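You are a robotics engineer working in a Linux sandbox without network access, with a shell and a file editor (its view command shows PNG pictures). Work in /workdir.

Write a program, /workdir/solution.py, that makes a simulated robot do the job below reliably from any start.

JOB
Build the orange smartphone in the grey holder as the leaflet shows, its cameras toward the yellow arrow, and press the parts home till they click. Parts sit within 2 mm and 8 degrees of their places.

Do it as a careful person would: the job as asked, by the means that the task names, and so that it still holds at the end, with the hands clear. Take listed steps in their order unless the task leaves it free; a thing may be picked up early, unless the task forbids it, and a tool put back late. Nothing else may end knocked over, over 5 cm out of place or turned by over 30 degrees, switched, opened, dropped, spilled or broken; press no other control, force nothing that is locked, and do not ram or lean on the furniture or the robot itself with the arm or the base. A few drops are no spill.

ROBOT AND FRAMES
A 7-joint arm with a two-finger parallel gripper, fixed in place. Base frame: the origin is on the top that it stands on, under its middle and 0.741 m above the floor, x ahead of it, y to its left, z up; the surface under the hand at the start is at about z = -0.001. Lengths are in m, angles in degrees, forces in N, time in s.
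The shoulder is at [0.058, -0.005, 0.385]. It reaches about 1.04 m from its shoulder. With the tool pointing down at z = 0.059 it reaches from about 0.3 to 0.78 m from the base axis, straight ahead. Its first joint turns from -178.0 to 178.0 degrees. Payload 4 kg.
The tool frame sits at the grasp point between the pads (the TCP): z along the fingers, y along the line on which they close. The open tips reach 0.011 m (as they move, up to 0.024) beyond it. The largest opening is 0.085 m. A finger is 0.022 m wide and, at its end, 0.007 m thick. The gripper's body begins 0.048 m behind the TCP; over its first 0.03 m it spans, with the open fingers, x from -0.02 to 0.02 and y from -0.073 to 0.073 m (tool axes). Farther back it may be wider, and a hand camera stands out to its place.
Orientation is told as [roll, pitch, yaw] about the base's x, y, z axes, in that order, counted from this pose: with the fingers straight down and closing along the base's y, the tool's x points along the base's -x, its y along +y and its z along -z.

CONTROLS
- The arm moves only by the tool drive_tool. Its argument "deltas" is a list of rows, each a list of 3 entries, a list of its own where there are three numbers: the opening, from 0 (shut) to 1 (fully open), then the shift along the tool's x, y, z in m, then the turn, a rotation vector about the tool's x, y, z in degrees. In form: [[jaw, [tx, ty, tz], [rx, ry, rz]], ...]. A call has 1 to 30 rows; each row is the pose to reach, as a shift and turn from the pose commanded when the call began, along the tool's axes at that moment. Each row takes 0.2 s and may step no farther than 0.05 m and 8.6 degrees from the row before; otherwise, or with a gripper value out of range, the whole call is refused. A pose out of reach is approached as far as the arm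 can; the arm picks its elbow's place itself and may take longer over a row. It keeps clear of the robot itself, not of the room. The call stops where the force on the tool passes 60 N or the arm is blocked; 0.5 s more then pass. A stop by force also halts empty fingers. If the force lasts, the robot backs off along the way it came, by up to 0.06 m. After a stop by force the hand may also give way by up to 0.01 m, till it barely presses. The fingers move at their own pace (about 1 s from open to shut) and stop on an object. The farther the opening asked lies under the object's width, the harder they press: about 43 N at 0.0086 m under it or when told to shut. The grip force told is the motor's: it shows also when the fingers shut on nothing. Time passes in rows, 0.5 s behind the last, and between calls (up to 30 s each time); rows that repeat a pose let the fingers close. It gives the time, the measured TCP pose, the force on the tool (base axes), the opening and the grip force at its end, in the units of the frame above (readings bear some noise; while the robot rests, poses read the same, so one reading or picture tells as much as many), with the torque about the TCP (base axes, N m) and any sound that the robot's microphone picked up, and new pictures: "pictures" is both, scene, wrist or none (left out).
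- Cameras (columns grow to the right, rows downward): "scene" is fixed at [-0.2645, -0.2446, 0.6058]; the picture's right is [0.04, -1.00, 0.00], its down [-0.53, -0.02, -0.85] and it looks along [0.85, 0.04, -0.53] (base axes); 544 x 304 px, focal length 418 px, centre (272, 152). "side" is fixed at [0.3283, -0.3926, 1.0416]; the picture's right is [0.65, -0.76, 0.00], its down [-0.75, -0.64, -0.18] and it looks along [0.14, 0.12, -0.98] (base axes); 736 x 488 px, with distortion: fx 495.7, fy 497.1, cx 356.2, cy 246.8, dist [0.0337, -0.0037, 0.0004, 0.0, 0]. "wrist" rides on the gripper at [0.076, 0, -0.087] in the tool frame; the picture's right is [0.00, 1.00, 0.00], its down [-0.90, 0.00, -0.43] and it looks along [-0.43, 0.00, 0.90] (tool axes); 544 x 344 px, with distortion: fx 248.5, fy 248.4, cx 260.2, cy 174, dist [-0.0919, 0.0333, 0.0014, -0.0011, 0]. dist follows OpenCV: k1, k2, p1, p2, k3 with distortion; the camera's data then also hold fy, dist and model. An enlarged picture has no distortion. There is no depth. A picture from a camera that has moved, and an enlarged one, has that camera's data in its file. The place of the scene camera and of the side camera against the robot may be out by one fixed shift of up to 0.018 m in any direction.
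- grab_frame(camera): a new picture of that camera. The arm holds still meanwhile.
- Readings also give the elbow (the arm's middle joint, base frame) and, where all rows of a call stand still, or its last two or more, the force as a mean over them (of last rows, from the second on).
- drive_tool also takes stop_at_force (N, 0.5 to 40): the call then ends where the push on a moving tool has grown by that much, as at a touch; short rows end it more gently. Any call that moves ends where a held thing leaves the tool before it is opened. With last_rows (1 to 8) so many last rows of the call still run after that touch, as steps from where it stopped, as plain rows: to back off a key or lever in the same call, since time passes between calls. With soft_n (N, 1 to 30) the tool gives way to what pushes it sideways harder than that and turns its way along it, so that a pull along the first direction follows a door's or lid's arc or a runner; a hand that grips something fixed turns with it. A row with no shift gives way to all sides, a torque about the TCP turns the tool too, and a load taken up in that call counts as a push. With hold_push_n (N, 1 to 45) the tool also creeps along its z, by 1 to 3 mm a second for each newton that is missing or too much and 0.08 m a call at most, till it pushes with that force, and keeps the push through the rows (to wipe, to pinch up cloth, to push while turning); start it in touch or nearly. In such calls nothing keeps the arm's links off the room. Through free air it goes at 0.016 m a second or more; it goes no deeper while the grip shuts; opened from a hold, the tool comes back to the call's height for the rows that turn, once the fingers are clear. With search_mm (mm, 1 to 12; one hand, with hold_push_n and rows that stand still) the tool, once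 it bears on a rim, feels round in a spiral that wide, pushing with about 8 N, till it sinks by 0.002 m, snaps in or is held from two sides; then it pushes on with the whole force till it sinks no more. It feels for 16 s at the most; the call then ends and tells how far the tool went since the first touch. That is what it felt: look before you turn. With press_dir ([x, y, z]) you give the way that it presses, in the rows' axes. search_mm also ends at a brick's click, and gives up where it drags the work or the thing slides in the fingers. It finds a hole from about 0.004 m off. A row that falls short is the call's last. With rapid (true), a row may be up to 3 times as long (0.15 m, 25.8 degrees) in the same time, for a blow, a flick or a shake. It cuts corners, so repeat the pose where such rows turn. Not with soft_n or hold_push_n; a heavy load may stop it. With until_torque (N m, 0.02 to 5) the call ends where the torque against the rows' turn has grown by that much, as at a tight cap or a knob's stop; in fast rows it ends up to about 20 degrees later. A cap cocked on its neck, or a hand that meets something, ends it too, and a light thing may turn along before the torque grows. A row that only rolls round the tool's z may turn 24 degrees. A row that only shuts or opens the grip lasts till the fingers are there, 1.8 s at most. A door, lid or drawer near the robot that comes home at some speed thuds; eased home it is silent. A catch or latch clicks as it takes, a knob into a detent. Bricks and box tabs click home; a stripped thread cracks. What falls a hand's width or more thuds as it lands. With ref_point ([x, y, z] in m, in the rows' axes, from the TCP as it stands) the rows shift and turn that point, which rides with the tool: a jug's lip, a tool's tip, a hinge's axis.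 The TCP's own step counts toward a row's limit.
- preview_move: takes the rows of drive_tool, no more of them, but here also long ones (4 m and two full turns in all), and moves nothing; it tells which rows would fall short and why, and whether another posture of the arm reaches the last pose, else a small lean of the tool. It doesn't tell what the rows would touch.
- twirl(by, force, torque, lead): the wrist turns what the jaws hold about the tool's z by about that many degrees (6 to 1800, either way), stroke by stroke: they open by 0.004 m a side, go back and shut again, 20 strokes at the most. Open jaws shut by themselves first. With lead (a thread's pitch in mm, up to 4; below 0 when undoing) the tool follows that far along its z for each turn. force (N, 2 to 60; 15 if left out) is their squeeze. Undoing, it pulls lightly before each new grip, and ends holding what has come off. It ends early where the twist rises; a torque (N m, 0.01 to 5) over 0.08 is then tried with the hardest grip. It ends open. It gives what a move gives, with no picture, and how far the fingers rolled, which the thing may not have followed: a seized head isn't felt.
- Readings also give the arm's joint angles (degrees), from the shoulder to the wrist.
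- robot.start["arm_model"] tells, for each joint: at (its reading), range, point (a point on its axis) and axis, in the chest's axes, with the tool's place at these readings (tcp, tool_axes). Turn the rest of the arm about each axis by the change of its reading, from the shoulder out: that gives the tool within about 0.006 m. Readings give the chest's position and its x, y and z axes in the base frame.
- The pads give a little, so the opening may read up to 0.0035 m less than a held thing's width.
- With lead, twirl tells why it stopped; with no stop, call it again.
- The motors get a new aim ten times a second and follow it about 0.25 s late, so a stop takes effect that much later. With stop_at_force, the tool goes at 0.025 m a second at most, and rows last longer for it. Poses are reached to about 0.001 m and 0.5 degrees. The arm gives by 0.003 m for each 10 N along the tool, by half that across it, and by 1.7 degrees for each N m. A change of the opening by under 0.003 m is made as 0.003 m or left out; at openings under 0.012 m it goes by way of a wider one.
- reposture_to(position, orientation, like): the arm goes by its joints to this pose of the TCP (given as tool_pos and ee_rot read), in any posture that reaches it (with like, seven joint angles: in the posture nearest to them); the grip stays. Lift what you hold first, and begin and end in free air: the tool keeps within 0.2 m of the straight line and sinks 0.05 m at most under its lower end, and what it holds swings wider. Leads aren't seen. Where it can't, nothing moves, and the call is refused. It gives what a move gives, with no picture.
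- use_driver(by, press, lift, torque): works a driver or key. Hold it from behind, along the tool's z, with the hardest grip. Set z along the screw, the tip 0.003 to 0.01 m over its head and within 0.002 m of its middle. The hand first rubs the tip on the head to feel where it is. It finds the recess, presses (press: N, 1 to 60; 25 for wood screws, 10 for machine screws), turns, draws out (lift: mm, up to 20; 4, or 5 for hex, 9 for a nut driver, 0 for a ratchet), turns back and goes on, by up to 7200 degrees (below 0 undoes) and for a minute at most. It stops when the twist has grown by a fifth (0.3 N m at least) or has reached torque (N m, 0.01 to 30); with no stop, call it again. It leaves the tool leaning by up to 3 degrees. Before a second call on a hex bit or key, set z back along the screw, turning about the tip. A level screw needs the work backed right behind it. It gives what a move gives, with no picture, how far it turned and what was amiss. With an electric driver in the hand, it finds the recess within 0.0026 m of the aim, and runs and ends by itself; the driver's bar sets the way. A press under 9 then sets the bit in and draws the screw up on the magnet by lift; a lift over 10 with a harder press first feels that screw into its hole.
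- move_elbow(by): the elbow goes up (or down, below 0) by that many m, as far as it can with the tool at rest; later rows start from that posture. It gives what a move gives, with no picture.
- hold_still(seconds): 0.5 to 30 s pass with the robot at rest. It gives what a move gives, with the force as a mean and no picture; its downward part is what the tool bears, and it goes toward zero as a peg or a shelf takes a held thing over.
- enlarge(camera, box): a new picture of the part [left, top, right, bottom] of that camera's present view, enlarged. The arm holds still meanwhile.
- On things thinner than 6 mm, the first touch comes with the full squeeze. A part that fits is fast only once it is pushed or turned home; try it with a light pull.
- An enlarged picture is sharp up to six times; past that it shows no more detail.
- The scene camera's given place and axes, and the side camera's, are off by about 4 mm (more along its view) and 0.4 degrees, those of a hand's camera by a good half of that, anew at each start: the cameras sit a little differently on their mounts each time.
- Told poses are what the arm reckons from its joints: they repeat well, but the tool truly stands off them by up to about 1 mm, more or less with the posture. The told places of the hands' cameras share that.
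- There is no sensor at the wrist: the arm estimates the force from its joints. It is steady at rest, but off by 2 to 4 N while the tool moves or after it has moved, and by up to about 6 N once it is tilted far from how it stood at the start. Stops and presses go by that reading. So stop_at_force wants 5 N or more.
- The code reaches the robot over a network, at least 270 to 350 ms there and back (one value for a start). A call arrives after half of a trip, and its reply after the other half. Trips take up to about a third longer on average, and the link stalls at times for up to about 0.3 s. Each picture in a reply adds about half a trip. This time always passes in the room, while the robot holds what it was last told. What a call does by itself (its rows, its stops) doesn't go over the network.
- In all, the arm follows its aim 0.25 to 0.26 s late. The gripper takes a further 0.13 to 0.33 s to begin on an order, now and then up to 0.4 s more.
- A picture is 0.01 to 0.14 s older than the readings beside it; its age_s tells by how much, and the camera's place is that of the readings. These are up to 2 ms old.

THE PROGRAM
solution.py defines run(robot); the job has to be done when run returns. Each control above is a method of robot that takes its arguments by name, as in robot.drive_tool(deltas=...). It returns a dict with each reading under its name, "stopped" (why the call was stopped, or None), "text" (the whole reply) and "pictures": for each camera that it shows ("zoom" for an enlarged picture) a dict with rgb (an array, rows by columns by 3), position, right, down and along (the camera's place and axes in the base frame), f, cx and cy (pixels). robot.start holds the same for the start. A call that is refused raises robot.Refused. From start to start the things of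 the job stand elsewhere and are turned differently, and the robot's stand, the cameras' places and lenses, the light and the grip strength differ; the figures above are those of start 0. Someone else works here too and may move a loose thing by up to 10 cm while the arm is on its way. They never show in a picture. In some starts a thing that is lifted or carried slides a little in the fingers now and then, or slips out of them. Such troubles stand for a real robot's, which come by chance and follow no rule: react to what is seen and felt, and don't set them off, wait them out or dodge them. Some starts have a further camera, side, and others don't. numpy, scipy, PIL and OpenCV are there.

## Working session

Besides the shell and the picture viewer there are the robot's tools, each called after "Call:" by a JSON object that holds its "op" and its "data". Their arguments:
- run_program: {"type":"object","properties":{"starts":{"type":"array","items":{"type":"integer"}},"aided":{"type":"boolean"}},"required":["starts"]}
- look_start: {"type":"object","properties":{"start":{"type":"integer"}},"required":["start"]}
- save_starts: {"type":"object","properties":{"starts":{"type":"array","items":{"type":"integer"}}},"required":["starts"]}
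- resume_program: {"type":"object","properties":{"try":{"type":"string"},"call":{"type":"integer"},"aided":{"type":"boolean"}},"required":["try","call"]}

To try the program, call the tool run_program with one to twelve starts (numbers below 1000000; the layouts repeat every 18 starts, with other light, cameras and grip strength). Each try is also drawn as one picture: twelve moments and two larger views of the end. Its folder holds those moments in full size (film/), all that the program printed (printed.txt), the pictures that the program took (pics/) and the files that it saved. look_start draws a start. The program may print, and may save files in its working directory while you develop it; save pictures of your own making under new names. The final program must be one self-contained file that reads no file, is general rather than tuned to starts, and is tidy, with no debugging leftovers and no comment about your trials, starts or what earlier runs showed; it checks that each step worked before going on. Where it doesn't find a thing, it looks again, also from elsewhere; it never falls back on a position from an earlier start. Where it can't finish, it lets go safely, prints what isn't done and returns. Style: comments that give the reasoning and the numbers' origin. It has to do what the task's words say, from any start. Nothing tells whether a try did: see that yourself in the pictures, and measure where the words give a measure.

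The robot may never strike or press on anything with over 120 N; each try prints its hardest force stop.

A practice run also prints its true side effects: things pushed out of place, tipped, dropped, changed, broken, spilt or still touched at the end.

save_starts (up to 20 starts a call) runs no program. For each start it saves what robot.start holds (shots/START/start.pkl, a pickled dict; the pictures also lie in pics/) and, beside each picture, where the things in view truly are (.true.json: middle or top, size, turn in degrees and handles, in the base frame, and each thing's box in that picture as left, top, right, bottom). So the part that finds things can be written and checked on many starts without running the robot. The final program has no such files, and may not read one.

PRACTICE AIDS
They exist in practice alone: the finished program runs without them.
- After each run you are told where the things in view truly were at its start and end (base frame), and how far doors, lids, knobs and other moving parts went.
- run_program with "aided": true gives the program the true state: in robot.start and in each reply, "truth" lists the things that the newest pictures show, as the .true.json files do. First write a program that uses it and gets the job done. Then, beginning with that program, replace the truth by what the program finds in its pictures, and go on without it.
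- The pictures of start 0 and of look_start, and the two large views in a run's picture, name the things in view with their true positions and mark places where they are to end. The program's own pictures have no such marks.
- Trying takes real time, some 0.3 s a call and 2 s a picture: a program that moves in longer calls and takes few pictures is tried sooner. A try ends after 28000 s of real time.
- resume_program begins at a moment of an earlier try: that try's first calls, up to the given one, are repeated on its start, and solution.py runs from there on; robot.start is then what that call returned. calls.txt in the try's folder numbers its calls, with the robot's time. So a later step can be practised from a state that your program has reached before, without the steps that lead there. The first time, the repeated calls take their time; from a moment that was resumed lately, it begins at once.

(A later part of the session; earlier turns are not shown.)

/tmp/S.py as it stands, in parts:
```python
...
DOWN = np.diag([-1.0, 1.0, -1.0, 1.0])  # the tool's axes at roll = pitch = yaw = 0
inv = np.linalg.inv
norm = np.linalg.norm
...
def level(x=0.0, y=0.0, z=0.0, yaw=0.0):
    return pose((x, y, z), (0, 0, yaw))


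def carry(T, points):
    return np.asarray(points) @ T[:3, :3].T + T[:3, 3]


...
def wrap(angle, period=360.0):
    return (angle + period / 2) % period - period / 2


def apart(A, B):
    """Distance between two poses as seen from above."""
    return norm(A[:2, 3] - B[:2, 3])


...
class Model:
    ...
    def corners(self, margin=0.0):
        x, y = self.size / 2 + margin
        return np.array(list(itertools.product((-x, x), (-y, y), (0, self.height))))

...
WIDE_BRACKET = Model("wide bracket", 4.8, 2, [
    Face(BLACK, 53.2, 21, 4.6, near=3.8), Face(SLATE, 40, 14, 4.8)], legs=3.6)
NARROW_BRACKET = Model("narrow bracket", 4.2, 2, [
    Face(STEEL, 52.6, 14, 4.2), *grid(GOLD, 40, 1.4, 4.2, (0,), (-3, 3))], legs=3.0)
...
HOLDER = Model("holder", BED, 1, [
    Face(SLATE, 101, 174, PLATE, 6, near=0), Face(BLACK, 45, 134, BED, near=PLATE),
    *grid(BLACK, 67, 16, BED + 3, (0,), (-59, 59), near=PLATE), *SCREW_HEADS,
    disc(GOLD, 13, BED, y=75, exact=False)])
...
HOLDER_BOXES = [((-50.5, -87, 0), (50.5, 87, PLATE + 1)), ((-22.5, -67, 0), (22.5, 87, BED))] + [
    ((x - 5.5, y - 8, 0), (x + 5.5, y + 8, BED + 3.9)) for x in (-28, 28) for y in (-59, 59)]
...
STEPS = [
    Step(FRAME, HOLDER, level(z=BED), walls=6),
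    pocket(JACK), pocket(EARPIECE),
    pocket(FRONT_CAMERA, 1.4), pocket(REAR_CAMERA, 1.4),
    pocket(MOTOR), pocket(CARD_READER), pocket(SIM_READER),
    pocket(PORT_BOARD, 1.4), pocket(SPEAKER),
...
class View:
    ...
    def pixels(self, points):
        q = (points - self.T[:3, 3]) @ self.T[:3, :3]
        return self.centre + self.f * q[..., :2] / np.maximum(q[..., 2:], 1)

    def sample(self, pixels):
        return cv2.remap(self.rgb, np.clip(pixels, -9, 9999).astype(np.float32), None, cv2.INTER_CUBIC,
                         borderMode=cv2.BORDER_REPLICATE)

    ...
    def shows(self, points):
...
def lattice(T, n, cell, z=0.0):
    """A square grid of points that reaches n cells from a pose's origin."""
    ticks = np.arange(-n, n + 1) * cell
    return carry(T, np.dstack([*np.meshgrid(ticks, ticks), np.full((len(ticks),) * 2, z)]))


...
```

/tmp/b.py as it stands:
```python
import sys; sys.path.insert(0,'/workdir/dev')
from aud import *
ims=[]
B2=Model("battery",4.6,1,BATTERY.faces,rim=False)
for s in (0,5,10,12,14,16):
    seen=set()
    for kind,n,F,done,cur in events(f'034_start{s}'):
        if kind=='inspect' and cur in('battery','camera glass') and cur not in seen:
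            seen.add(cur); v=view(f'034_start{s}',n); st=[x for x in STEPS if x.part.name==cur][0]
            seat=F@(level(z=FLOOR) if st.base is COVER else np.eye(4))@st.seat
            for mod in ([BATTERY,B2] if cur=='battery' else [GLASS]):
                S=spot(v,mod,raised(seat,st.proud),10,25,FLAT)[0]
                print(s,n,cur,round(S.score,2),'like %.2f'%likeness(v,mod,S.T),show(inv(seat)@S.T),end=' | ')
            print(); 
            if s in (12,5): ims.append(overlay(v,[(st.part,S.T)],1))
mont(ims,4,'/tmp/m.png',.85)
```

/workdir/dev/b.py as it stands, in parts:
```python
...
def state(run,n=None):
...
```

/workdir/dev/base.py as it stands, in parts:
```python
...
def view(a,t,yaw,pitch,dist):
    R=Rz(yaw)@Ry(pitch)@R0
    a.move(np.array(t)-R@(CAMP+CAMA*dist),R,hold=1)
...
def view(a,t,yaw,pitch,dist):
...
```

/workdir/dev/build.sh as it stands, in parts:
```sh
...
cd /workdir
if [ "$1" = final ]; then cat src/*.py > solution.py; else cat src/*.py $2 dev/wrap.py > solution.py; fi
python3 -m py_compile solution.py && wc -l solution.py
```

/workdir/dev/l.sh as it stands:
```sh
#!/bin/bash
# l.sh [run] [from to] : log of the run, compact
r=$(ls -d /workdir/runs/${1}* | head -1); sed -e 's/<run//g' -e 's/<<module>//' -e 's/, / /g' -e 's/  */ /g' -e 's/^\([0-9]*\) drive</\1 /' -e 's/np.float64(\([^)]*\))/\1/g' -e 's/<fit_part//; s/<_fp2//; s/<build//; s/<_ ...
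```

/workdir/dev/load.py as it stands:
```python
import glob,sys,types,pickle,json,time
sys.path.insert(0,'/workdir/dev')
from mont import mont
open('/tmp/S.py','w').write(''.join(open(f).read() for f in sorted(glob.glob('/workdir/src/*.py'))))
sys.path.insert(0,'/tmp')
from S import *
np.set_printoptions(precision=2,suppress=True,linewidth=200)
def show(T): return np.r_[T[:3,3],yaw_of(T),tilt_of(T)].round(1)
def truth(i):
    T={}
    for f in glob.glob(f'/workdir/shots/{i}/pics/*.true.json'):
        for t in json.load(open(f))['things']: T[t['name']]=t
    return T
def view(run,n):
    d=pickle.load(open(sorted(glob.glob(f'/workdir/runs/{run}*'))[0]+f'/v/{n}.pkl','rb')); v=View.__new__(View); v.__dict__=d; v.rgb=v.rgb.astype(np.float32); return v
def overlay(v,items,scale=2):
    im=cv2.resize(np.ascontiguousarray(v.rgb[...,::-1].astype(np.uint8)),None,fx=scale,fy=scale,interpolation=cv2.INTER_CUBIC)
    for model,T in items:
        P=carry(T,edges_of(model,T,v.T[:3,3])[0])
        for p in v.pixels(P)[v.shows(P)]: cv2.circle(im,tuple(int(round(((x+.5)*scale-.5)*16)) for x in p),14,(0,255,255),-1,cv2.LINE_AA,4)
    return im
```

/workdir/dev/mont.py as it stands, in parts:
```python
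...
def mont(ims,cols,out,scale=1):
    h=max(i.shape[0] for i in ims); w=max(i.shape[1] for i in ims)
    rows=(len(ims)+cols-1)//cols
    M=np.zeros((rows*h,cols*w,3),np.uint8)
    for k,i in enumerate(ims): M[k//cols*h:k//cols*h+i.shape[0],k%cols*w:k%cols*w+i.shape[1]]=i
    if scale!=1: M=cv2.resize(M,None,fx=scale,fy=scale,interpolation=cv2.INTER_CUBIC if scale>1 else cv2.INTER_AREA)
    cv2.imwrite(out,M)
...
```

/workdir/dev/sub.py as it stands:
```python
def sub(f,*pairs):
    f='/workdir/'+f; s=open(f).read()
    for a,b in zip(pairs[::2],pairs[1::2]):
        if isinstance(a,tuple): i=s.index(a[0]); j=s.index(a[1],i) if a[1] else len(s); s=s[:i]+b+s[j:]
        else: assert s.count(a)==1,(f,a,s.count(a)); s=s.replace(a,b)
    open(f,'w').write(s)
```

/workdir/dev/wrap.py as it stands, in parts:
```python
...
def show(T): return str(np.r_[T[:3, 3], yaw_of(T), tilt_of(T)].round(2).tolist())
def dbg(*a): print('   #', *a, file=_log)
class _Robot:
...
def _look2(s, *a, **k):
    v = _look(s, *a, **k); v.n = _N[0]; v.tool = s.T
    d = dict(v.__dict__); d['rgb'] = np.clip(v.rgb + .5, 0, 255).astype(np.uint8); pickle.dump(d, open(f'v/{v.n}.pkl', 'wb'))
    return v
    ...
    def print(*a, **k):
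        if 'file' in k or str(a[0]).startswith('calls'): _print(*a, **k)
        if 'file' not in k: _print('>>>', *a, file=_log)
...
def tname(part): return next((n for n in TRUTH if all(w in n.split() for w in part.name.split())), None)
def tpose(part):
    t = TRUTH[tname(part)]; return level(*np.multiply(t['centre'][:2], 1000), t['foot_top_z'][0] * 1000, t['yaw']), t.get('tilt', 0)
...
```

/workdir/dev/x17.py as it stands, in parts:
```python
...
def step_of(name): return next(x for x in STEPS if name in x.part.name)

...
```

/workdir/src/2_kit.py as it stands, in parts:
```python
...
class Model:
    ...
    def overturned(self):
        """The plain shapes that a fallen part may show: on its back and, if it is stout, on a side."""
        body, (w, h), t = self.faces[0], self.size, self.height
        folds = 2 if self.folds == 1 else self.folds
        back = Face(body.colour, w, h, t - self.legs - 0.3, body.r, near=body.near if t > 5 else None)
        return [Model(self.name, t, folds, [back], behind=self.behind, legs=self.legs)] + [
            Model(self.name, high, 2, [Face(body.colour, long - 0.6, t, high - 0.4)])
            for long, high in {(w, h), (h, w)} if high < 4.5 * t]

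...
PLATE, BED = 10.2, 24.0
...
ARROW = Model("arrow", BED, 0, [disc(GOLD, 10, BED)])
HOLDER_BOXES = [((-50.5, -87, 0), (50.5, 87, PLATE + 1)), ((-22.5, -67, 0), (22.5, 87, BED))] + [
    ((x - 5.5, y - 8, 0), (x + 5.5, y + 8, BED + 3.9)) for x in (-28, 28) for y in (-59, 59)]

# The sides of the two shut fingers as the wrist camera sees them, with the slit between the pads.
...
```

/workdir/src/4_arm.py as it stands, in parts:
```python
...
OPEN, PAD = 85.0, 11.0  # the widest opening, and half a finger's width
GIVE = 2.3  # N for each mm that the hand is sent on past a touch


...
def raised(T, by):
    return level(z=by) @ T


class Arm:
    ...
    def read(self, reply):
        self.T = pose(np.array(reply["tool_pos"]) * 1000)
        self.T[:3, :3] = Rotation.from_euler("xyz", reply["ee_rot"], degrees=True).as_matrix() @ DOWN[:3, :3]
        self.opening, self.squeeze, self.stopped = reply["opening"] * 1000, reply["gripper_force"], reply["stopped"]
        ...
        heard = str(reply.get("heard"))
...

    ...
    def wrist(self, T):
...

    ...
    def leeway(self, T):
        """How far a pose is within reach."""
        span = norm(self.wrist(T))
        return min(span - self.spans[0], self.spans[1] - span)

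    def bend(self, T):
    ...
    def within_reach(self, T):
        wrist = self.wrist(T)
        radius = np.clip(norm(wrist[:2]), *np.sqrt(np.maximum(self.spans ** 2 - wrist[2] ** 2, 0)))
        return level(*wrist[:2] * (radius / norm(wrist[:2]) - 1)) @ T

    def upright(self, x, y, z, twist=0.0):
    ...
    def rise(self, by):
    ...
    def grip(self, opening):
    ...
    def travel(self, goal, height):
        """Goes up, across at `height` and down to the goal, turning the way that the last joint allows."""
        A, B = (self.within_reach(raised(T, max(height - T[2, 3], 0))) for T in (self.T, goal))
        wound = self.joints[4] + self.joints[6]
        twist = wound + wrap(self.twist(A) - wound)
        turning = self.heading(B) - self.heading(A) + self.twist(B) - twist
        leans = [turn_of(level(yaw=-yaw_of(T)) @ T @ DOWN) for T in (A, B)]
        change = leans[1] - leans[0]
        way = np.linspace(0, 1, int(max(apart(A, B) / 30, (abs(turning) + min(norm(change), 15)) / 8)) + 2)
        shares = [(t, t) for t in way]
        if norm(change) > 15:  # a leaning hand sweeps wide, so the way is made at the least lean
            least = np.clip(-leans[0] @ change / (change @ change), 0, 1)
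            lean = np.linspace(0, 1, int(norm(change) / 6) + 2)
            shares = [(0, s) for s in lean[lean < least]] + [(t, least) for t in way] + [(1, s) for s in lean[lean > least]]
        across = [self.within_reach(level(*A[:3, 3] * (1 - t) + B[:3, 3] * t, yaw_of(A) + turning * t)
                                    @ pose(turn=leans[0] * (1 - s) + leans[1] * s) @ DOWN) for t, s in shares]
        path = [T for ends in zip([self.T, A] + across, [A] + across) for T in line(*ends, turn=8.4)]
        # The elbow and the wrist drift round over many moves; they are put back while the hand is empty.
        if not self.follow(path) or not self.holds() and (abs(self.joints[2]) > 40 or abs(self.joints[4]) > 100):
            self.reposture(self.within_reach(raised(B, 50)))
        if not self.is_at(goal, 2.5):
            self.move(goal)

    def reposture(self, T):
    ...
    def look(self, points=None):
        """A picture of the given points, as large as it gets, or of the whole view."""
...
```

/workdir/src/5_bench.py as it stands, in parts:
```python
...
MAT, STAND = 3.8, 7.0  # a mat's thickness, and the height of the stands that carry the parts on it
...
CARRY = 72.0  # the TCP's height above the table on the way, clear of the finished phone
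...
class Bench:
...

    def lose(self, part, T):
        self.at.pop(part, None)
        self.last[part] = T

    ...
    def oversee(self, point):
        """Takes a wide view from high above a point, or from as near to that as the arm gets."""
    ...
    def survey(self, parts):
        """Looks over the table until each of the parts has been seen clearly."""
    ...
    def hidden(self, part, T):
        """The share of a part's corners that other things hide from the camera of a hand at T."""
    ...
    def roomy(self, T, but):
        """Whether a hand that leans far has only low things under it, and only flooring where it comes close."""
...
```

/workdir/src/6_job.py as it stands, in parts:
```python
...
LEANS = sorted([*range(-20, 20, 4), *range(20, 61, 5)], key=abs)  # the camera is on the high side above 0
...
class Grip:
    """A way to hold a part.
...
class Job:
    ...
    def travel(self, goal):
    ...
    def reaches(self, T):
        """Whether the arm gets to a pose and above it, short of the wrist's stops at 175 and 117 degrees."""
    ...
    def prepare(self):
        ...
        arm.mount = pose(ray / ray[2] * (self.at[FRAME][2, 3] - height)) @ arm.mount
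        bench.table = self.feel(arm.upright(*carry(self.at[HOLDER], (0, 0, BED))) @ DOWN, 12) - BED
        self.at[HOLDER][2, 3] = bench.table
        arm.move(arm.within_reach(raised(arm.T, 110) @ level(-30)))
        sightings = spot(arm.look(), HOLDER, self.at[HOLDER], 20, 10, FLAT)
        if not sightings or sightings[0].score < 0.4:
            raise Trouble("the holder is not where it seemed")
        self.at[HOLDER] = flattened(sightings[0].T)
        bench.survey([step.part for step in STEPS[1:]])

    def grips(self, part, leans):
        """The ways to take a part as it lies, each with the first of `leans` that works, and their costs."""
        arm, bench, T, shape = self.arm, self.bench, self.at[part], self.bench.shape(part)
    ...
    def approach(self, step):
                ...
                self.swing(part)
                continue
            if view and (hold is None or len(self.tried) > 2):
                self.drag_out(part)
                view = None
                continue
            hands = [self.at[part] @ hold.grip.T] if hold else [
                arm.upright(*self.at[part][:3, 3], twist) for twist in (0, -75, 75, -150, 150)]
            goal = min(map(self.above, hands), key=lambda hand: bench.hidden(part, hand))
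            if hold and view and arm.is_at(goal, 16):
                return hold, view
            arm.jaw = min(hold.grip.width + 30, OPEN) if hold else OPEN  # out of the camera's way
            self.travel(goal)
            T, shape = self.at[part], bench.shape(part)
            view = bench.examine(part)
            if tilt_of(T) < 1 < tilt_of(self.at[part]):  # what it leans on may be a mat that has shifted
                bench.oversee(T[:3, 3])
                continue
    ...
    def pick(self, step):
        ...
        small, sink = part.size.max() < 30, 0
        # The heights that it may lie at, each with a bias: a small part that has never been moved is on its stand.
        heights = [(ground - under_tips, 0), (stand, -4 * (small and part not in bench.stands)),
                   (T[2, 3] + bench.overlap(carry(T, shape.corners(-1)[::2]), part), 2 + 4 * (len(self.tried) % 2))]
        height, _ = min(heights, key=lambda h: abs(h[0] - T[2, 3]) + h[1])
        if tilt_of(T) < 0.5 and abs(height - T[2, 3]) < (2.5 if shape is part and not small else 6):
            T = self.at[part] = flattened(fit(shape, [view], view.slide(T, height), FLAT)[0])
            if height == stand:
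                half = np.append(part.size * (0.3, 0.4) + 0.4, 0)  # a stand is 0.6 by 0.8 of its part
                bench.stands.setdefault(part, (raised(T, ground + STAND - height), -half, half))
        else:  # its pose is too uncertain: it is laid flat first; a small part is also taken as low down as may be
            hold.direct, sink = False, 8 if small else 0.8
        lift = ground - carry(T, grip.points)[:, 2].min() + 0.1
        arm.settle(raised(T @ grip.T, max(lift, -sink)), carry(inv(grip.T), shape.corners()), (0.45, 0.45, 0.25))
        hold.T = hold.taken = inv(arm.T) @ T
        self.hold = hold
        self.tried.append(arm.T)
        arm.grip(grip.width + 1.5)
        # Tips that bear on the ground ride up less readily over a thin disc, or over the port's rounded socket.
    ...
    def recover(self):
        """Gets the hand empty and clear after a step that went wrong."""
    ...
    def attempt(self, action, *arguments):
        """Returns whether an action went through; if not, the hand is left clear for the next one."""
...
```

```bash
cd /workdir; rm -rf runs/0[0-5]* runs/06[0-2]*; for r in 064_start3 065_start66 063_start63; do n=$(grep "grip<let_go<place" runs/$r/log.txt | tail -1 | cut -d' ' -f1); dev/l.sh $r $((n-3)) $((n+12)) | grep -v "look\|spot\|follow" | cut -c1-150; echo; done
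```

```text
 # RES hold 408 [0.27 0.21 0.16] [ 1.84 -0.21 -0.38] o 15.2
 # fit locate orange cover [408] [389.47 14.66 18.16 -122.72 0.0] d [0.01 -0.33 0.0 0.01 0.0]
409 jog<place<let_go<place 9 t 780.0 [442.7 1.9 51.2] [-2.0 0.2 -123.1] F [0.0 0.5 0.8] o 15.2 30.6 
 # RES hold 410 [0.26 0.21 0.16] [ 1.74 -0.22 -0.45] o 15.2
 # fit locate orange cover [410] [389.53 14.63 18.16 -122.72 0.0] d [-0.0 0.07 0.0 -0.0 0.0]
411 grip<let_go<place<let_go 1 t 782.2 [442.7 1.9 51.2] [-2.0 0.2 -123.1] F [0.0 0.4 0.9] o 18.8 0.0 
412 let_go<place<let_go<place 5 t 784.0 [442.7 2.0 62.6] [-2.0 0.2 -123.1] F [0.6 1.8 -0.2] o 18.8 0.0 
 # fit locate orange cover [414] [389.73 14.83 18.16 -122.8 0.0] d [-0.27 0.06 0.0 -0.08 0.0]
 # RES inspect 414 camera glass [2.49 -1.11 1.2 -5.18 0.0]
417 touch<feel<g<put_finger_on 15 {stop_at_force: 6.0} t 793.4 [440.0 0.5 52.8] [0.1 -0.3 -127.6] F [1.0 1.5 0.2] o 0.0 34.0 row 10 
 # RES feel 417 z 29.26 off 0.30
418 nudge<g<seat_part 8 t 795.8 [441.9 1.4 52.7] [0.3 -0.3 -122.8] F [-2.1 -0.5 5.2] o 0.0 33.5 
419 rise<nudge<g<seat_part 5 t 797.6 [442.0 2.3 63.1] [0.3 -0.2 -122.8] F [0.6 0.8 -0.5] o 0.0 35.3 
 # RES nudge 419
 # fit locate orange cover [421] [389.84 14.57 18.16 -122.87 0.0] d [0.15 0.23 0.0 -0.07 0.0]
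 # RES inspect 421 camera glass [0.18 0.05 1.2 -0.8 0.0]

878 jog<settle<place 6 t 1779.1 [380.6 -149.7 56.0] [1.4 -0.2 131.9] F [1.1 0.6 1.6] o 14.9 38.6 
879 jog<settle<place 9 t 1781.8 [380.6 -149.5 56.1] [1.5 -0.2 131.9] F [0.9 0.7 0.8] o 14.9 39.1 
 # RES hold 880 [-0.17 -0.09 0.12] [0.05 1.63 0.58] o 14.9
 # fit locate orange cover [880] [332.36 -124.21 22.56 -137.44 0.0] d [0.15 0.23 0.0 0.11 0.0]
881 grip<let_go<place 1 t 1784.0 [380.7 -149.5 56.1] [1.4 -0.2 131.9] F [0.8 0.8 0.7] o 18.9 0.1 
882 let_go<place 5 t 1785.8 [380.6 -149.1 67.3] [1.4 -0.2 131.9] F [0.7 0.2 -1.8] o 18.9 0.0 
 # fit locate orange cover [884] [332.5 -124.31 22.56 -137.43 0.0] d [-0.03 0.17 0.0 0.01 0.0]
 # RES inspect 884 camera glass [1.41 -4.18 1.2 4.65 0.0]
887 touch<feel<g<put_finger_on 15 {stop_at_force: 6.0} t 1795.5 [377.0 -147.3 57.1] [-0.1 0.0 137.4] F [0.4 -0.2 1.9] o 0.0 33.4 row 9y 
 # RES feel 887 z 33.56 off 0.20
888 nudge<g<seat_part 11 t 1798.5 [381.0 -149.5 57.0] [-0.2 0.0 132.7] F [0.2 0.1 6.4] o 0.0 33.8 
889 rise<nudge<g<seat_part 5 t 1800.3 [380.4 -148.9 67.1] [-0.2 -0.1 132.7] F [0.9 -0.7 -0.8] o 0.0 35.2 
 # RES nudge 889
 # fit locate orange cover [891] [331.71 -124.35 22.56 -137.22 0.0] d [0.61 -0.51 0.0 0.21 0.0]
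 # RES shift 0.8
 # RES inspect 891 camera glass [-0.29 0.03 1.2 5.32 0.0]

 # RES hold 790 [ 0.48 -0.14 0.14] [-0.86 -0.12 0.2 ] o 14.9
 # fit locate orange cover [790] [384.39 -67.81 24.36 -136.46 0.0] d [0.29 -0.11 0.0 0.23 0.0]
791 jog<place 9 t 1585.8 [432.7 -91.9 57.3] [0.8 0.0 -136.9] F [-1.3 0.1 0.1] o 14.9 35.9 
 # RES hold 792 [ 0.48 -0.13 0.14] [-0.76 -0.12 0.19] o 14.9
 # fit locate orange cover [792] [384.37 -67.76 24.36 -136.47 0.0] d [-0.02 -0.04 0.0 -0.01 0.0]
793 grip<let_go<place 1 t 1588.3 [432.7 -91.9 57.2] [0.8 0.0 -136.9] F [-1.3 0.1 0.1] o 18.8 0.0 
794 let_go<place 5 t 1590.1 [433.2 -92.5 69.3] [0.8 0.0 -136.9] F [-0.3 0.2 -1.2] o 18.8 0.1 
 # fit locate orange cover [796] [384.81 -67.98 24.36 -136.36 0.0] d [-0.17 0.47 0.0 0.11 0.0]
 # RES inspect 796 camera glass [-0.09 0.07 1.2 -6.39 0.0]
799 touch<feel<g<put_finger_on 15 {stop_at_force: 6.0} t 1600.0 [433.2 -92.8 59.2] [0.1 0.2 -136.3] F [-1.5 0.8 1.5] o 0.0 35.6 row 9y 
 # RES feel 799 z 35.66 off 0.30
800 press<seat_part 2 t 1601.2 [433.4 -92.9 58.8] [0.1 0.2 -136.3] F [-2.6 1.6 6.4] o 0.0 34.8 
801 press<seat_part 2 t 1602.5 [433.1 -92.9 57.4] [0.2 0.2 -136.3] F [-3.7 1.3 12.1] o 0.0 34.9 {heard: snap}
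802 press<seat_part 2 t 1603.8 [433.2 -92.9 57.3] [0.3 0.2 -136.3] F [-3.6 1.4 14.9] o 0.0 34.5 
803 press<seat_part 6 t 1605.8 [433.5 -93.0 66.5] [0.1 0.2 -136.3] F [-0.7 0.1 1.0] o 0.0 35.8 
```

```bash
cd /workdir/dev; ls ../shots | tr '\n' ' ' | cut -c1-300; python3 - <<'E'
from b import *
import os
print(list(truth(sorted(os.listdir('../shots'))[0]))[:60])
for i in range(1008,1026):
    if not os.path.exists(f'../shots/{i}'): continue
    t=truth(i); mats=[n for n in t if 'mat' in n or 'tray' in n]
    nb=t.get('narrow antenna bracket')
    if not nb: continue
    m=min(mats,key=lambda n: norm(np.subtract(t[n]['centre'],nb['centre'])))
    M=level(*np.multiply(t[m]['centre'],1000),t[m]['yaw'])
    print(i%18,m[:9],np.round(np.multiply(t[m]['size'][:2],1000)).astype(int),[(n.split()[-2][:4]+n.split()[0][0],*carry(inv(M),np.multiply(x['centre'],1000)).round().astype(int).tolist()) for n,x in sorted(t.items()) if any(k in n for k in ('bracket','sensor','glass','phone batt'))])
E
```

```text
0 1 10 1000 1001 1002 1003 1004 1005 1006 1007 1008 1009 1010 1011 1012 1013 1014 1015 1016 1017 1018 1020 1021 1022 1023 1024 1025 1026 1027 1028 1029 1030 1031 1032 1033 1034 1035 1036 1037 1038 1039 1040 1041 1042 1043 1044 1045 1046 1047 1048 1049 1050 1051 1052 1053 1054 1055 1056 1057 1058 105
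['small phone frame', 'phone earpiece', 'headphone jack', 'sim reader', 'memory card reader', 'phone loudspeaker', 'rear camera', 'front camera', 'small main board', 'large shield', 'small shield', 'charging port board', 'small phone battery', 'wide board bracket', 'narrow antenna bracket', 'orange phone cover']Traceback (most recent call last):
  File "<stdin>", line 9, in <module>
ValueError: min() iterable argument is empty
```

```bash
cd /workdir/dev; python3 - <<'E'
from b import *
import os
for L in range(18):
    t={}
    for i in os.listdir('../shots'):
        if i.isdigit() and int(i)%18==L: t.update(truth(i))
    nb=t.get('narrow antenna bracket')
    if not nb: continue
    M=level(*np.multiply(nb['centre'],1000),nb['yaw'])
    print(L,[(n.split()[0][:5],*carry(inv(M),np.multiply(x['centre'],1000)).round().astype(int).tolist(),round(wrap(x['yaw']-nb['yaw']))) for n,x in sorted(t.items()) if any(k in n for k in ('wide','sensor','glass','phone batt','phone cover'))])
print(t['wide board bracket'])
E
```

```text
0 [('orang', 184, -14, -3, 160), ('small', -17, -225, 3, 0), ('wide', 65, -157, -6, 38)]
1 [('small', -14, -225, 3, 0), ('wide', -155, -176, -8, -147)]
2 [('camer', -25, -95, 3, 0), ('orang', 223, -82, -6, -79), ('small', -15, -225, 3, 0), ('wide', -70, -53, -1, 161)]
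3 [('orang', 137, -149, -6, -163), ('small', -16, -225, 3, 0), ('wide', -137, -7, -8, -15)]
4 [('camer', -24, -95, 4, 0), ('finge', 26, -95, 3, 0), ('orang', 208, 7, -5, 64), ('small', -15, -225, 4, 0), ('wide', -112, -197, -2, 149)]
5 [('small', -15, -226, 3, 0), ('wide', -105, -296, -8, -32)]
6 [('orang', 216, -103, -5, -140), ('small', -15, -225, 3, 0), ('wide', -76, -64, -3, 128)]
7 [('small', -15, -225, 3, 0), ('wide', -153, -235, -8, 30)]
8 [('small', -16, -226, 3, 0), ('wide', -188, 54, -8, -122)]
9 [('small', -13, -225, 4, 0), ('wide', -189, -17, 0, -142)]
10 [('small', -15, -225, 3, 0), ('wide', 8, 0, 1, 9)]
11 [('camer', -24, -95, 2, 0), ('finge', 26, -94, 2, 0), ('orang', 198, 84, -6, 79), ('small', -13, -225, 3, 0), ('wide', -245, -23, -6, 120)]
12 [('orang', 172, -66, -6, -16), ('small', -14, -224, 3, 0), ('wide', 162, -42, -2, -49)]
13 [('small', -14, -224, 3, 0), ('wide', 149, -16, -8, -134)]
14 [('orang', 161, 45, 0, -108), ('small', -16, -225, 4, 0), ('wide', -99, -359, -7, 16)]
15 [('orang', 181, -65, -6, -15), ('small', -17, -225, 3, 0), ('wide', 154, -33, -4, -147)]
16 [('small', -15, -225, 3, 0), ('wide', 197, 11, -8, 30)]
17 [('small', -15, -225, 3, 0), ('wide', 40, -33, -4, -54)]
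{'name': 'wide board bracket', 'centre': [0.756, -0.125, 0.006], 'size': [0.053, 0.021, 0.005], 'yaw': -85.0, 'tilt': 0, 'foot_top_z': [0.004, 0.009], 'box': [339, 218, 347, 236]}
```

```bash
cd /workdir/dev; python3 - <<'E'
from b import *
ims=[]
for run,st,n in (('081_start79',1075,1106),('081_start79',1075,1066),('081_start81',1165,1169),('081_start81',1165,1156)):
    s=state(run,st); b=s.bench; v=view(run,n); T=b.stands[NARROW_BRACKET][0]
    pts=lattice(T@level(0,-35),200,0.25)[::-1]
    im=np.ascontiguousarray(np.clip(v.sample(v.pixels(pts))[...,::-1]*1.6,0,255).astype(np.uint8))
    for (x,y,w,h) in ((0,0,52.6,14),(0.3,-47.5,53.2,21)):
        cv2.rectangle(im,(int(200+(x-w*.3)*4),int(200-(y+35+h*.4)*4)),(int(200+(x+w*.3)*4),int(200-(y+35-h*.4)*4)),(0,0,255),1)
    ims.append(im)
mont(ims,4,'/tmp/m.png',.7)
E
```

```text
(no output)
```

View /tmp/m.png

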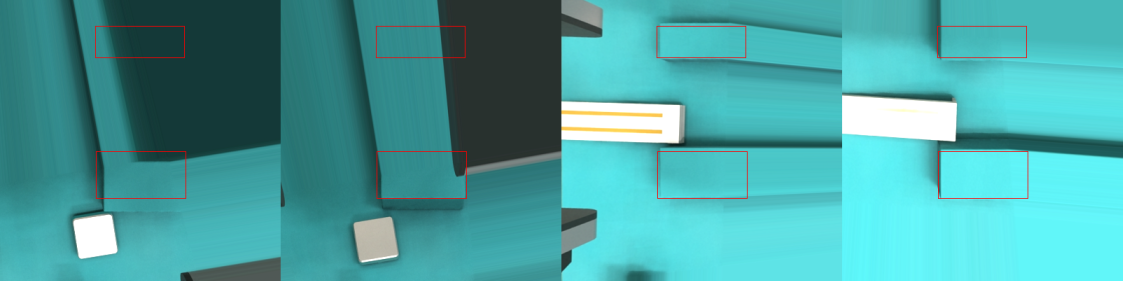

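```bash
cd /workdir/dev; python3 - <<'E'
from b import *
ims=[]
for run,st,n in (('081_start88',501,379),('081_start88',501,609),('081_start86',597,584),('081_start86',597,746)):
    s=state(run,st); b=s.bench; v=view(run,n); T=b.at[HOLDER]; print(b.table)
    for z in (22,):
        pts=lattice(T@level(0,65),200,0.2,z)[::-1]
        im=np.ascontiguousarray(np.clip(v.sample(v.pixels(pts))[...,::-1]*1.4*v.shows(pts)[...,None],0,255).astype(np.uint8))
        for lo,hi in HOLDER_BOXES:
            cv2.rectangle(im,(int(200+lo[0]*5),int(200-(lo[1]-65)*5)),(int(200+hi[0]*5),int(200-(hi[1]-65)*5)),(0,0,255),1)
        ims.append(im[40:280])
mont(ims,2,'/tmp/m.png',1.1)
E
```

```text
-7.836352085016745
-7.836352085016745
0.06364791498326028
0.06364791498326028
```

View /tmp/m.png

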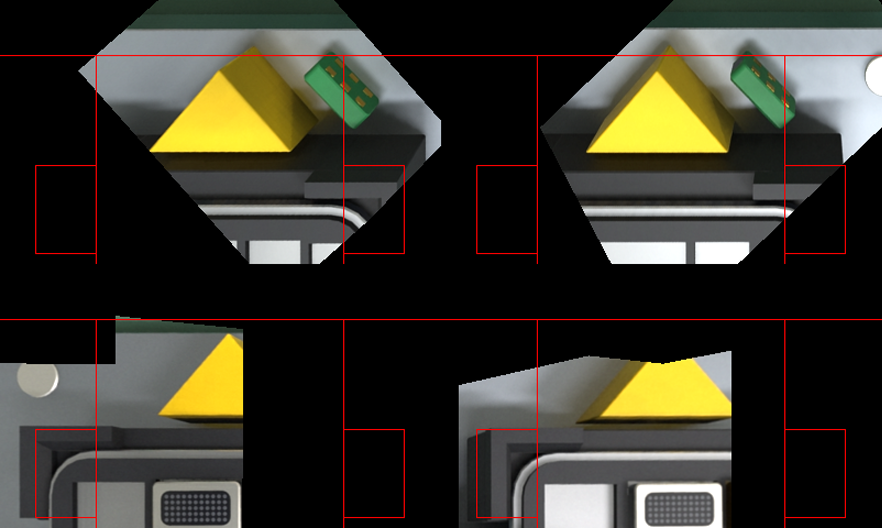

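```bash
cd /workdir; cat dev/sub.py; cp -r src /tmp/src_081; python3 - <<'E'
exec(open('dev/sub.py').read())
sub('src/2_kit.py',
'''HOLDER_BOXES = [((-50.5, -87, 0), (50.5, 87, PLATE + 1)), ((-22.5, -67, 0), (22.5, 87, BED))] + [
    ((x - 5.5, y - 8, 0), (x + 5.5, y + 8, BED + 3.9)) for x in (-28, 28) for y in (-59, 59)]
''',
'''HOLDER_BOXES = [  # round the plate, the bed, the corner blocks and the arrow
    ((-50.5, -87, 0), (50.5, 87, PLATE + 1)), ((-22.5, -67, 0), (22.5, 67, BED)),
    *[((x - 5.5, y - 8, 0), (x + 5.5, y + 8, BED + 3.9)) for x in (-28, 28) for y in (-59, 59)],
    *[((-half, 69, 0), (half, 88 - 1.2 * half, BED)) for half in (4, 7, 10, 13)]]
''',
"if high < 4.5 * t]", "if high < 6 * t]")
sub('src/4_arm.py',
'''        """How far a pose is within reach."""
        span = norm(self.wrist(T))
        return min(span - self.spans[0], self.spans[1] - span)
''',
'''        """How far a pose is within reach. Below the shoulder, the wrist has to stay clear of the arm's column."""
        x, y, z = self.wrist(T)
        return min(norm((x, y, max(z, 0))) - self.spans[0], self.spans[1] - norm((x, y, z)))
''',
'''        radius = np.clip(norm(wrist[:2]), *np.sqrt(np.maximum(self.spans ** 2 - wrist[2] ** 2, 0)))
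''',
'''        heights = np.array([max(wrist[2], 0), wrist[2]])
        radius = np.clip(norm(wrist[:2]), *np.sqrt(np.maximum(self.spans ** 2 - heights ** 2, 0)))
''',
'''            self.reposture(self.within_reach(raised(B, 50)))
''',
'''            self.reposture(self.within_reach(raised(B, SWEEP - B[2, 3])))
''',
'''GIVE = 2.3  # N for each mm that the hand is sent on past a touch
''',
'''SWEEP = 360.0  # the TCP's height for a change of posture, in which the hand may swing 200 mm wide and 50 mm down
''')
E
grep -n "GIVE" src/*.py; cat dev/x13.py | head -60; sed -n 1,40p dev/x17.py
```

```text
def sub(f,*pairs):
    f='/workdir/'+f; s=open(f).read()
    for a,b in zip(pairs[::2],pairs[1::2]):
        if isinstance(a,tuple): i=s.index(a[0]); j=s.index(a[1],i) if a[1] else len(s); s=s[:i]+b+s[j:]
        else: assert s.count(a)==1,(f,a,s.count(a)); s=s.replace(a,b)
    open(f,'w').write(s)

_whole = run
def run(robot):
    import os
    n = int(os.getcwd().split('start')[-1])
    if str(n) not in CFG.get('groups', {}): return _whole(robot)
    job = Job(robot); arm, bench = job.arm, job.bench
    job.prepare()
    group = CFG['groups'][str(n)]
    if group == 'port': return port(job)
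    fake = [None]; ex = bench.examine
    def examine(part):
        v = ex(part)
        if fake[0] is part and bench.shape(part) is part: bench.note(part, part.overturned[0], job.at[part])
        return v
    bench.examine = examine
    for step in [x for x in STEPS[::-1] if any(g in x.part.name for g in group)]:
        part, seq = step.part, []
        dbg('RES ======', part.name, 'call', _N[0])
        phase = 0
        for k in range(9):
            if os.path.exists('/workdir/STOP'): return
            try:
                if job.hold or arm.stopped: job.recover()
                fake[0] = part if phase == 1 else None
                if phase == 2:
                    job.approach(step)
                    if bench.shape(part) is part and tilt_of(job.at[part]) < 5: seq.append('UP'); break
                job.pick(step); h = job.hold
                seq.append(f'{_N[0]}:{"ubss"[([part] + part.overturned).index(bench.shape(part))]}{h.grip.lean}>{h.release:.0f}')
                job.lay_aside()
                if phase == 0: phase = 1
                elif h.release == OVER[1]: phase = 2
            except Trouble as t:
                seq.append(f'{_N[0]}!' + str(t)[4:34]); dbg('>>>', t)
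        dbg('TEST', part.name, *seq)
    print('\n' * 30)

def port(job):
    arm, bench = job.arm, job.bench
    pts = carry(job.at[HOLDER], [(x, y, 0) for x in range(-300, 401, 15) for y in range(-300, 141, 15)])
    def free(lean):
        for p in sorted(pts[bench.bare(pts)], key=lambda p: abs(norm(p[:2]) - 480)):
            for tw in range(-125, 126, 25):
                P = arm.upright(*p, tw) @ DOWN; H = P @ Grip(0, np.eye(4), 0, lean, 0).T
                if job.reaches(H) and bench.roomy(H, None) and bench.bare(carry(P, [(x, y, 0) for x in range(-160, 31, 10) for y in (-30, 0, 30)]) if lean < 0 else carry(P, [(x, y, 0) for x in range(-40, 41, 10) for y in (-40, 0, 40)])).all(): return P
    try:
        P = free(-48); arm.jaw = 0
        for lean in (-48, -52, -56, -60, -66):
            job.arm.travel(raised(P @ Grip(0, np.eye(4), 0, lean, 0).T, 45), 90); arm.touch(60)
            dbg('TEST cam', lean, round(carry(arm.T, [(x, 0, fingertip(0)) for x in (-11, 11)])[:, 2].min() - bench.table, 1)); arm.rise(45)
    except Exception as t: dbg('TEST', t)
    step = [x for x in STEPS if x.part is PORT_BOARD][0]; part = step.part; seq = []
    for k in range(22):
        if os.path.exists('/workdir/STOP'): return
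        try:
            job.pick(step); h = job.hold
            seq.append(f'{_N[0]}:{"ubss"[([part] + part.overturned).index(bench.shape(part))]}{h.grip.width:.0f}L{h.grip.lean}>{h.release:.0f}')
            if h.direct: job.check_hold(arm.look(carry(arm.T @ h.T, part.corners(24))))
            if h.direct and k > 4:

_whole = run
def run(robot):
    import os
    n = os.getcwd().split('start')[-1]
    if n not in CFG.get('groups', {}): return _whole(robot)
    job = Job(robot); job.prepare()
    name, *args = CFG['groups'][n]
    globals()['x_' + name](job, *args)
    job.withdraw()

def step_of(name): return next(x for x in STEPS if name in x.part.name)

def x_swing(job):
    step = step_of('cover')
    dbg('RES ======', 'cover', 'call', _N[0])
    for k in range(3):
        if job.attempt(job.pick, step): break
    job.lay_aside()

def x_grip(job, name, variants, rounds):
    """variants: (squeeze, bear, lean)"""
    arm, bench, step = job.arm, job.bench, step_of(name); part = step.part
    job.pick(step); job.lay_aside(); grip0 = arm.grip; res = {}
    for sq, bear in variants * rounds:
        if os.path.exists('/workdir/STOP'): break
        def grip(o):
            if job.hold and o < job.hold.grip.width - 5:
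                if bear: arm.rise(-bear)
                o = job.hold.grip.width - sq
            grip0(o)
        arm.grip = grip; job.tried.clear()
        try:
            job.pick(step); o = arm.opening; f = arm.squeeze
            T = arm.T; arm.move(arm.within_reach(T @ level(60))); arm.move(T); arm.drive([arm.T] * 20)
            if job.hold.direct: job.check_hold(arm.look(carry(arm.T @ job.hold.T, part.corners(24))))
            r = 'ok%.0fN%.1f' % (f, (job.hold.T - job.hold.taken)[2, 3]) if arm.holds() else 'lost'
            arm.move(raised(T, -35)); arm.touch(25); job.let_go()
        except Trouble as t:
            r = f'{_N[0]}!' + ('miss' if 'missed' in str(t) else 'left' if 'left the' in str(t) else str(t)[20:75] if 'limit' in str(t) else str(t)[-20:]); print(t)
```

```bash
cd /workdir; python3 - <<'E'
exec(open('dev/sub.py').read())
sub('src/4_arm.py',
'''        """How far a pose is within reach. Below the shoulder, the wrist has to stay clear of the arm's column."""
        x, y, z = self.wrist(T)
        return min(norm((x, y, max(z, 0))) - self.spans[0], self.spans[1] - norm((x, y, z)))
''',
'''        """How far a pose is within reach. At any height, the wrist also has to stay clear of the arm's column."""
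        wrist = self.wrist(T)
        return min(norm(wrist[:2]) - self.spans[0], self.spans[1] - norm(wrist))
''',
'''        heights = np.array([max(wrist[2], 0), wrist[2]])
        radius = np.clip(norm(wrist[:2]), *np.sqrt(np.maximum(self.spans ** 2 - heights ** 2, 0)))
''',
'''        radius = np.clip(norm(wrist[:2]), self.spans[0], np.sqrt(self.spans[1] ** 2 - wrist[2] ** 2))
''')
sub('src/5_bench.py',
'''    def lose(self, part, T):
''',
'''    def note_stand(self, part, T, top):
        half = np.append(part.size * (0.3, 0.4) + 0.4, 0)  # a stand is 0.6 by 0.8 of its part
        self.stands.setdefault(part, (raised(T, top - T[2, 3]), -half, half))

    def lose(self, part, T):
''')
sub('src/6_job.py',
'''                half = np.append(part.size * (0.3, 0.4) + 0.4, 0)  # a stand is 0.6 by 0.8 of its part
                bench.stands.setdefault(part, (raised(T, ground + STAND - height), -half, half))
''',
'''                bench.note_stand(part, T, ground + STAND)
''',
'''        bench.survey([step.part for step in STEPS[1:]])
''',
'''        bench.survey([step.part for step in STEPS[1:]])
        if NARROW_BRACKET in self.at:  # an empty stand hardly shows; on the mat, the wide bracket's is 48 mm from this one's
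            bench.note_stand(WIDE_BRACKET, self.at[NARROW_BRACKET] @ level(y=-48), bench.table + MAT + STAND)
''',
'''            goal = min(map(self.above, hands), key=lambda hand: bench.hidden(part, hand))
''',
'''            goal = arm.within_reach(min(map(self.above, hands), key=lambda hand: bench.hidden(part, hand)))
''')
sub('dev/wrap.py',"v.n = _N[0]; v.tool = s.T","v.n = _N[0]; v.tool = s.T; v.truth = dict(TRUTH)")
E
cat >> dev/x17.py <<'E'

def toss(job, step, rng, where=None):
    """takes a part and lets it fall tilted somewhere"""
    global LEANS
    arm, bench, part = job.arm, job.bench, step.part
    keep = LEANS; LEANS = [35, 30, 25, 16, 0]
    try: job.pick(step)
    finally: LEANS = keep
    where = where or rng.choice(['plate', 'holder', 'near', 'near', 'home'])
    home = arm.T[:3, 3].copy()
    for k in range(400):
        p = {'plate': lambda: carry(job.at[HOLDER], (rng.choice([-40, 40]), rng.uniform(-80, 80), 0)),
             'holder': lambda: carry(job.at[HOLDER], (rng.uniform(-30, 30), rng.uniform(-80, 80), 0)),
             'near': lambda: carry(job.at[HOLDER], (rng.uniform(-150, 150), rng.uniform(-150, 80), 0)),
             'home': lambda: home + (*rng.uniform(-40, 40, 2), 0)}[where if k < 300 else 'near']()
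        H = arm.upright(*p[:2], bench.table + (42 if apart(level(*p), job.at[HOLDER]) < 130 else 26) + part.size.max() / 3, rng.uniform(-120, 120)) @ DOWN @ Grip(0, np.eye(4), 0, rng.uniform(-50, -25), 0).T
        if job.reaches(H) and bench.roomy(H, None): break
    arm.travel(H, bench.table + CARRY + 15)
    T = arm.T @ job.hold.T; arm.grip(job.hold.grip.width + 12); job.hold = None; bench.lose(part, T); arm.rise(30)
    return T

def x_data(job, names):
    arm, bench, rng = job.arm, job.bench, np.random.default_rng()
    job.attempt(job.fit_part, STEPS[0]); index = []
    for name in names:
        if os.path.exists('/workdir/STOP'): break
        step = step_of(name); part = step.part
        dbg('RES ======', part.name, 'call', _N[0])
        try:
            T = toss(job, step, rng)
            bench.oversee(T[:3, 3]); P = tpose(part)[0]; dbg('TRUE', TRUTH[tname(part)], 'from', show(T))
            arm.look(carry(P, part.corners(16))); ns = [_N[0]]
            for tw in rng.uniform(-120, -20), rng.uniform(20, 120):
                arm.jaw = 45; job.travel(arm.within_reach(arm.upright(*P[:2, 3], bench.table + CARRY, tw))) if apart(P, T) < 60 else None
                arm.look(carry(P, part.corners(16))); ns.append(_N[0])
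            index.append((part.name, ns, TRUTH[tname(part)], T, {m.name: T for m, T in job.at.items()}, {m.name: b for m, b in bench.stands.items()})); pickle.dump(index, open('index.pk', 'wb'))
        except Trouble as t:
            print(t)
            with contextlib.suppress(Trouble): job.recover()
E
python3 - <<'E'
import json
names=["jack","earpiece","front cam","rear cam","motor","memory","sim","port","speaker","small sh","large sh","sensor","glass"]
json.dump({"tries":14,"real":2400,"calls":2400,"skip":True,"groups":{str(s):["data",names] for s in range(89,101)}},open('/workdir/dev/cfg.json','w'))
E
dev/build.sh dev dev/x17.py; rm -f STOP; cat dev/build.sh
```

```text
2085 solution.py
#!/bin/bash
# build.sh final | dev [extra.py]
cd /workdir
if [ "$1" = final ]; then cat src/*.py > solution.py; else cat src/*.py $2 dev/wrap.py > solution.py; fi
python3 -m py_compile solution.py && wc -l solution.py
```

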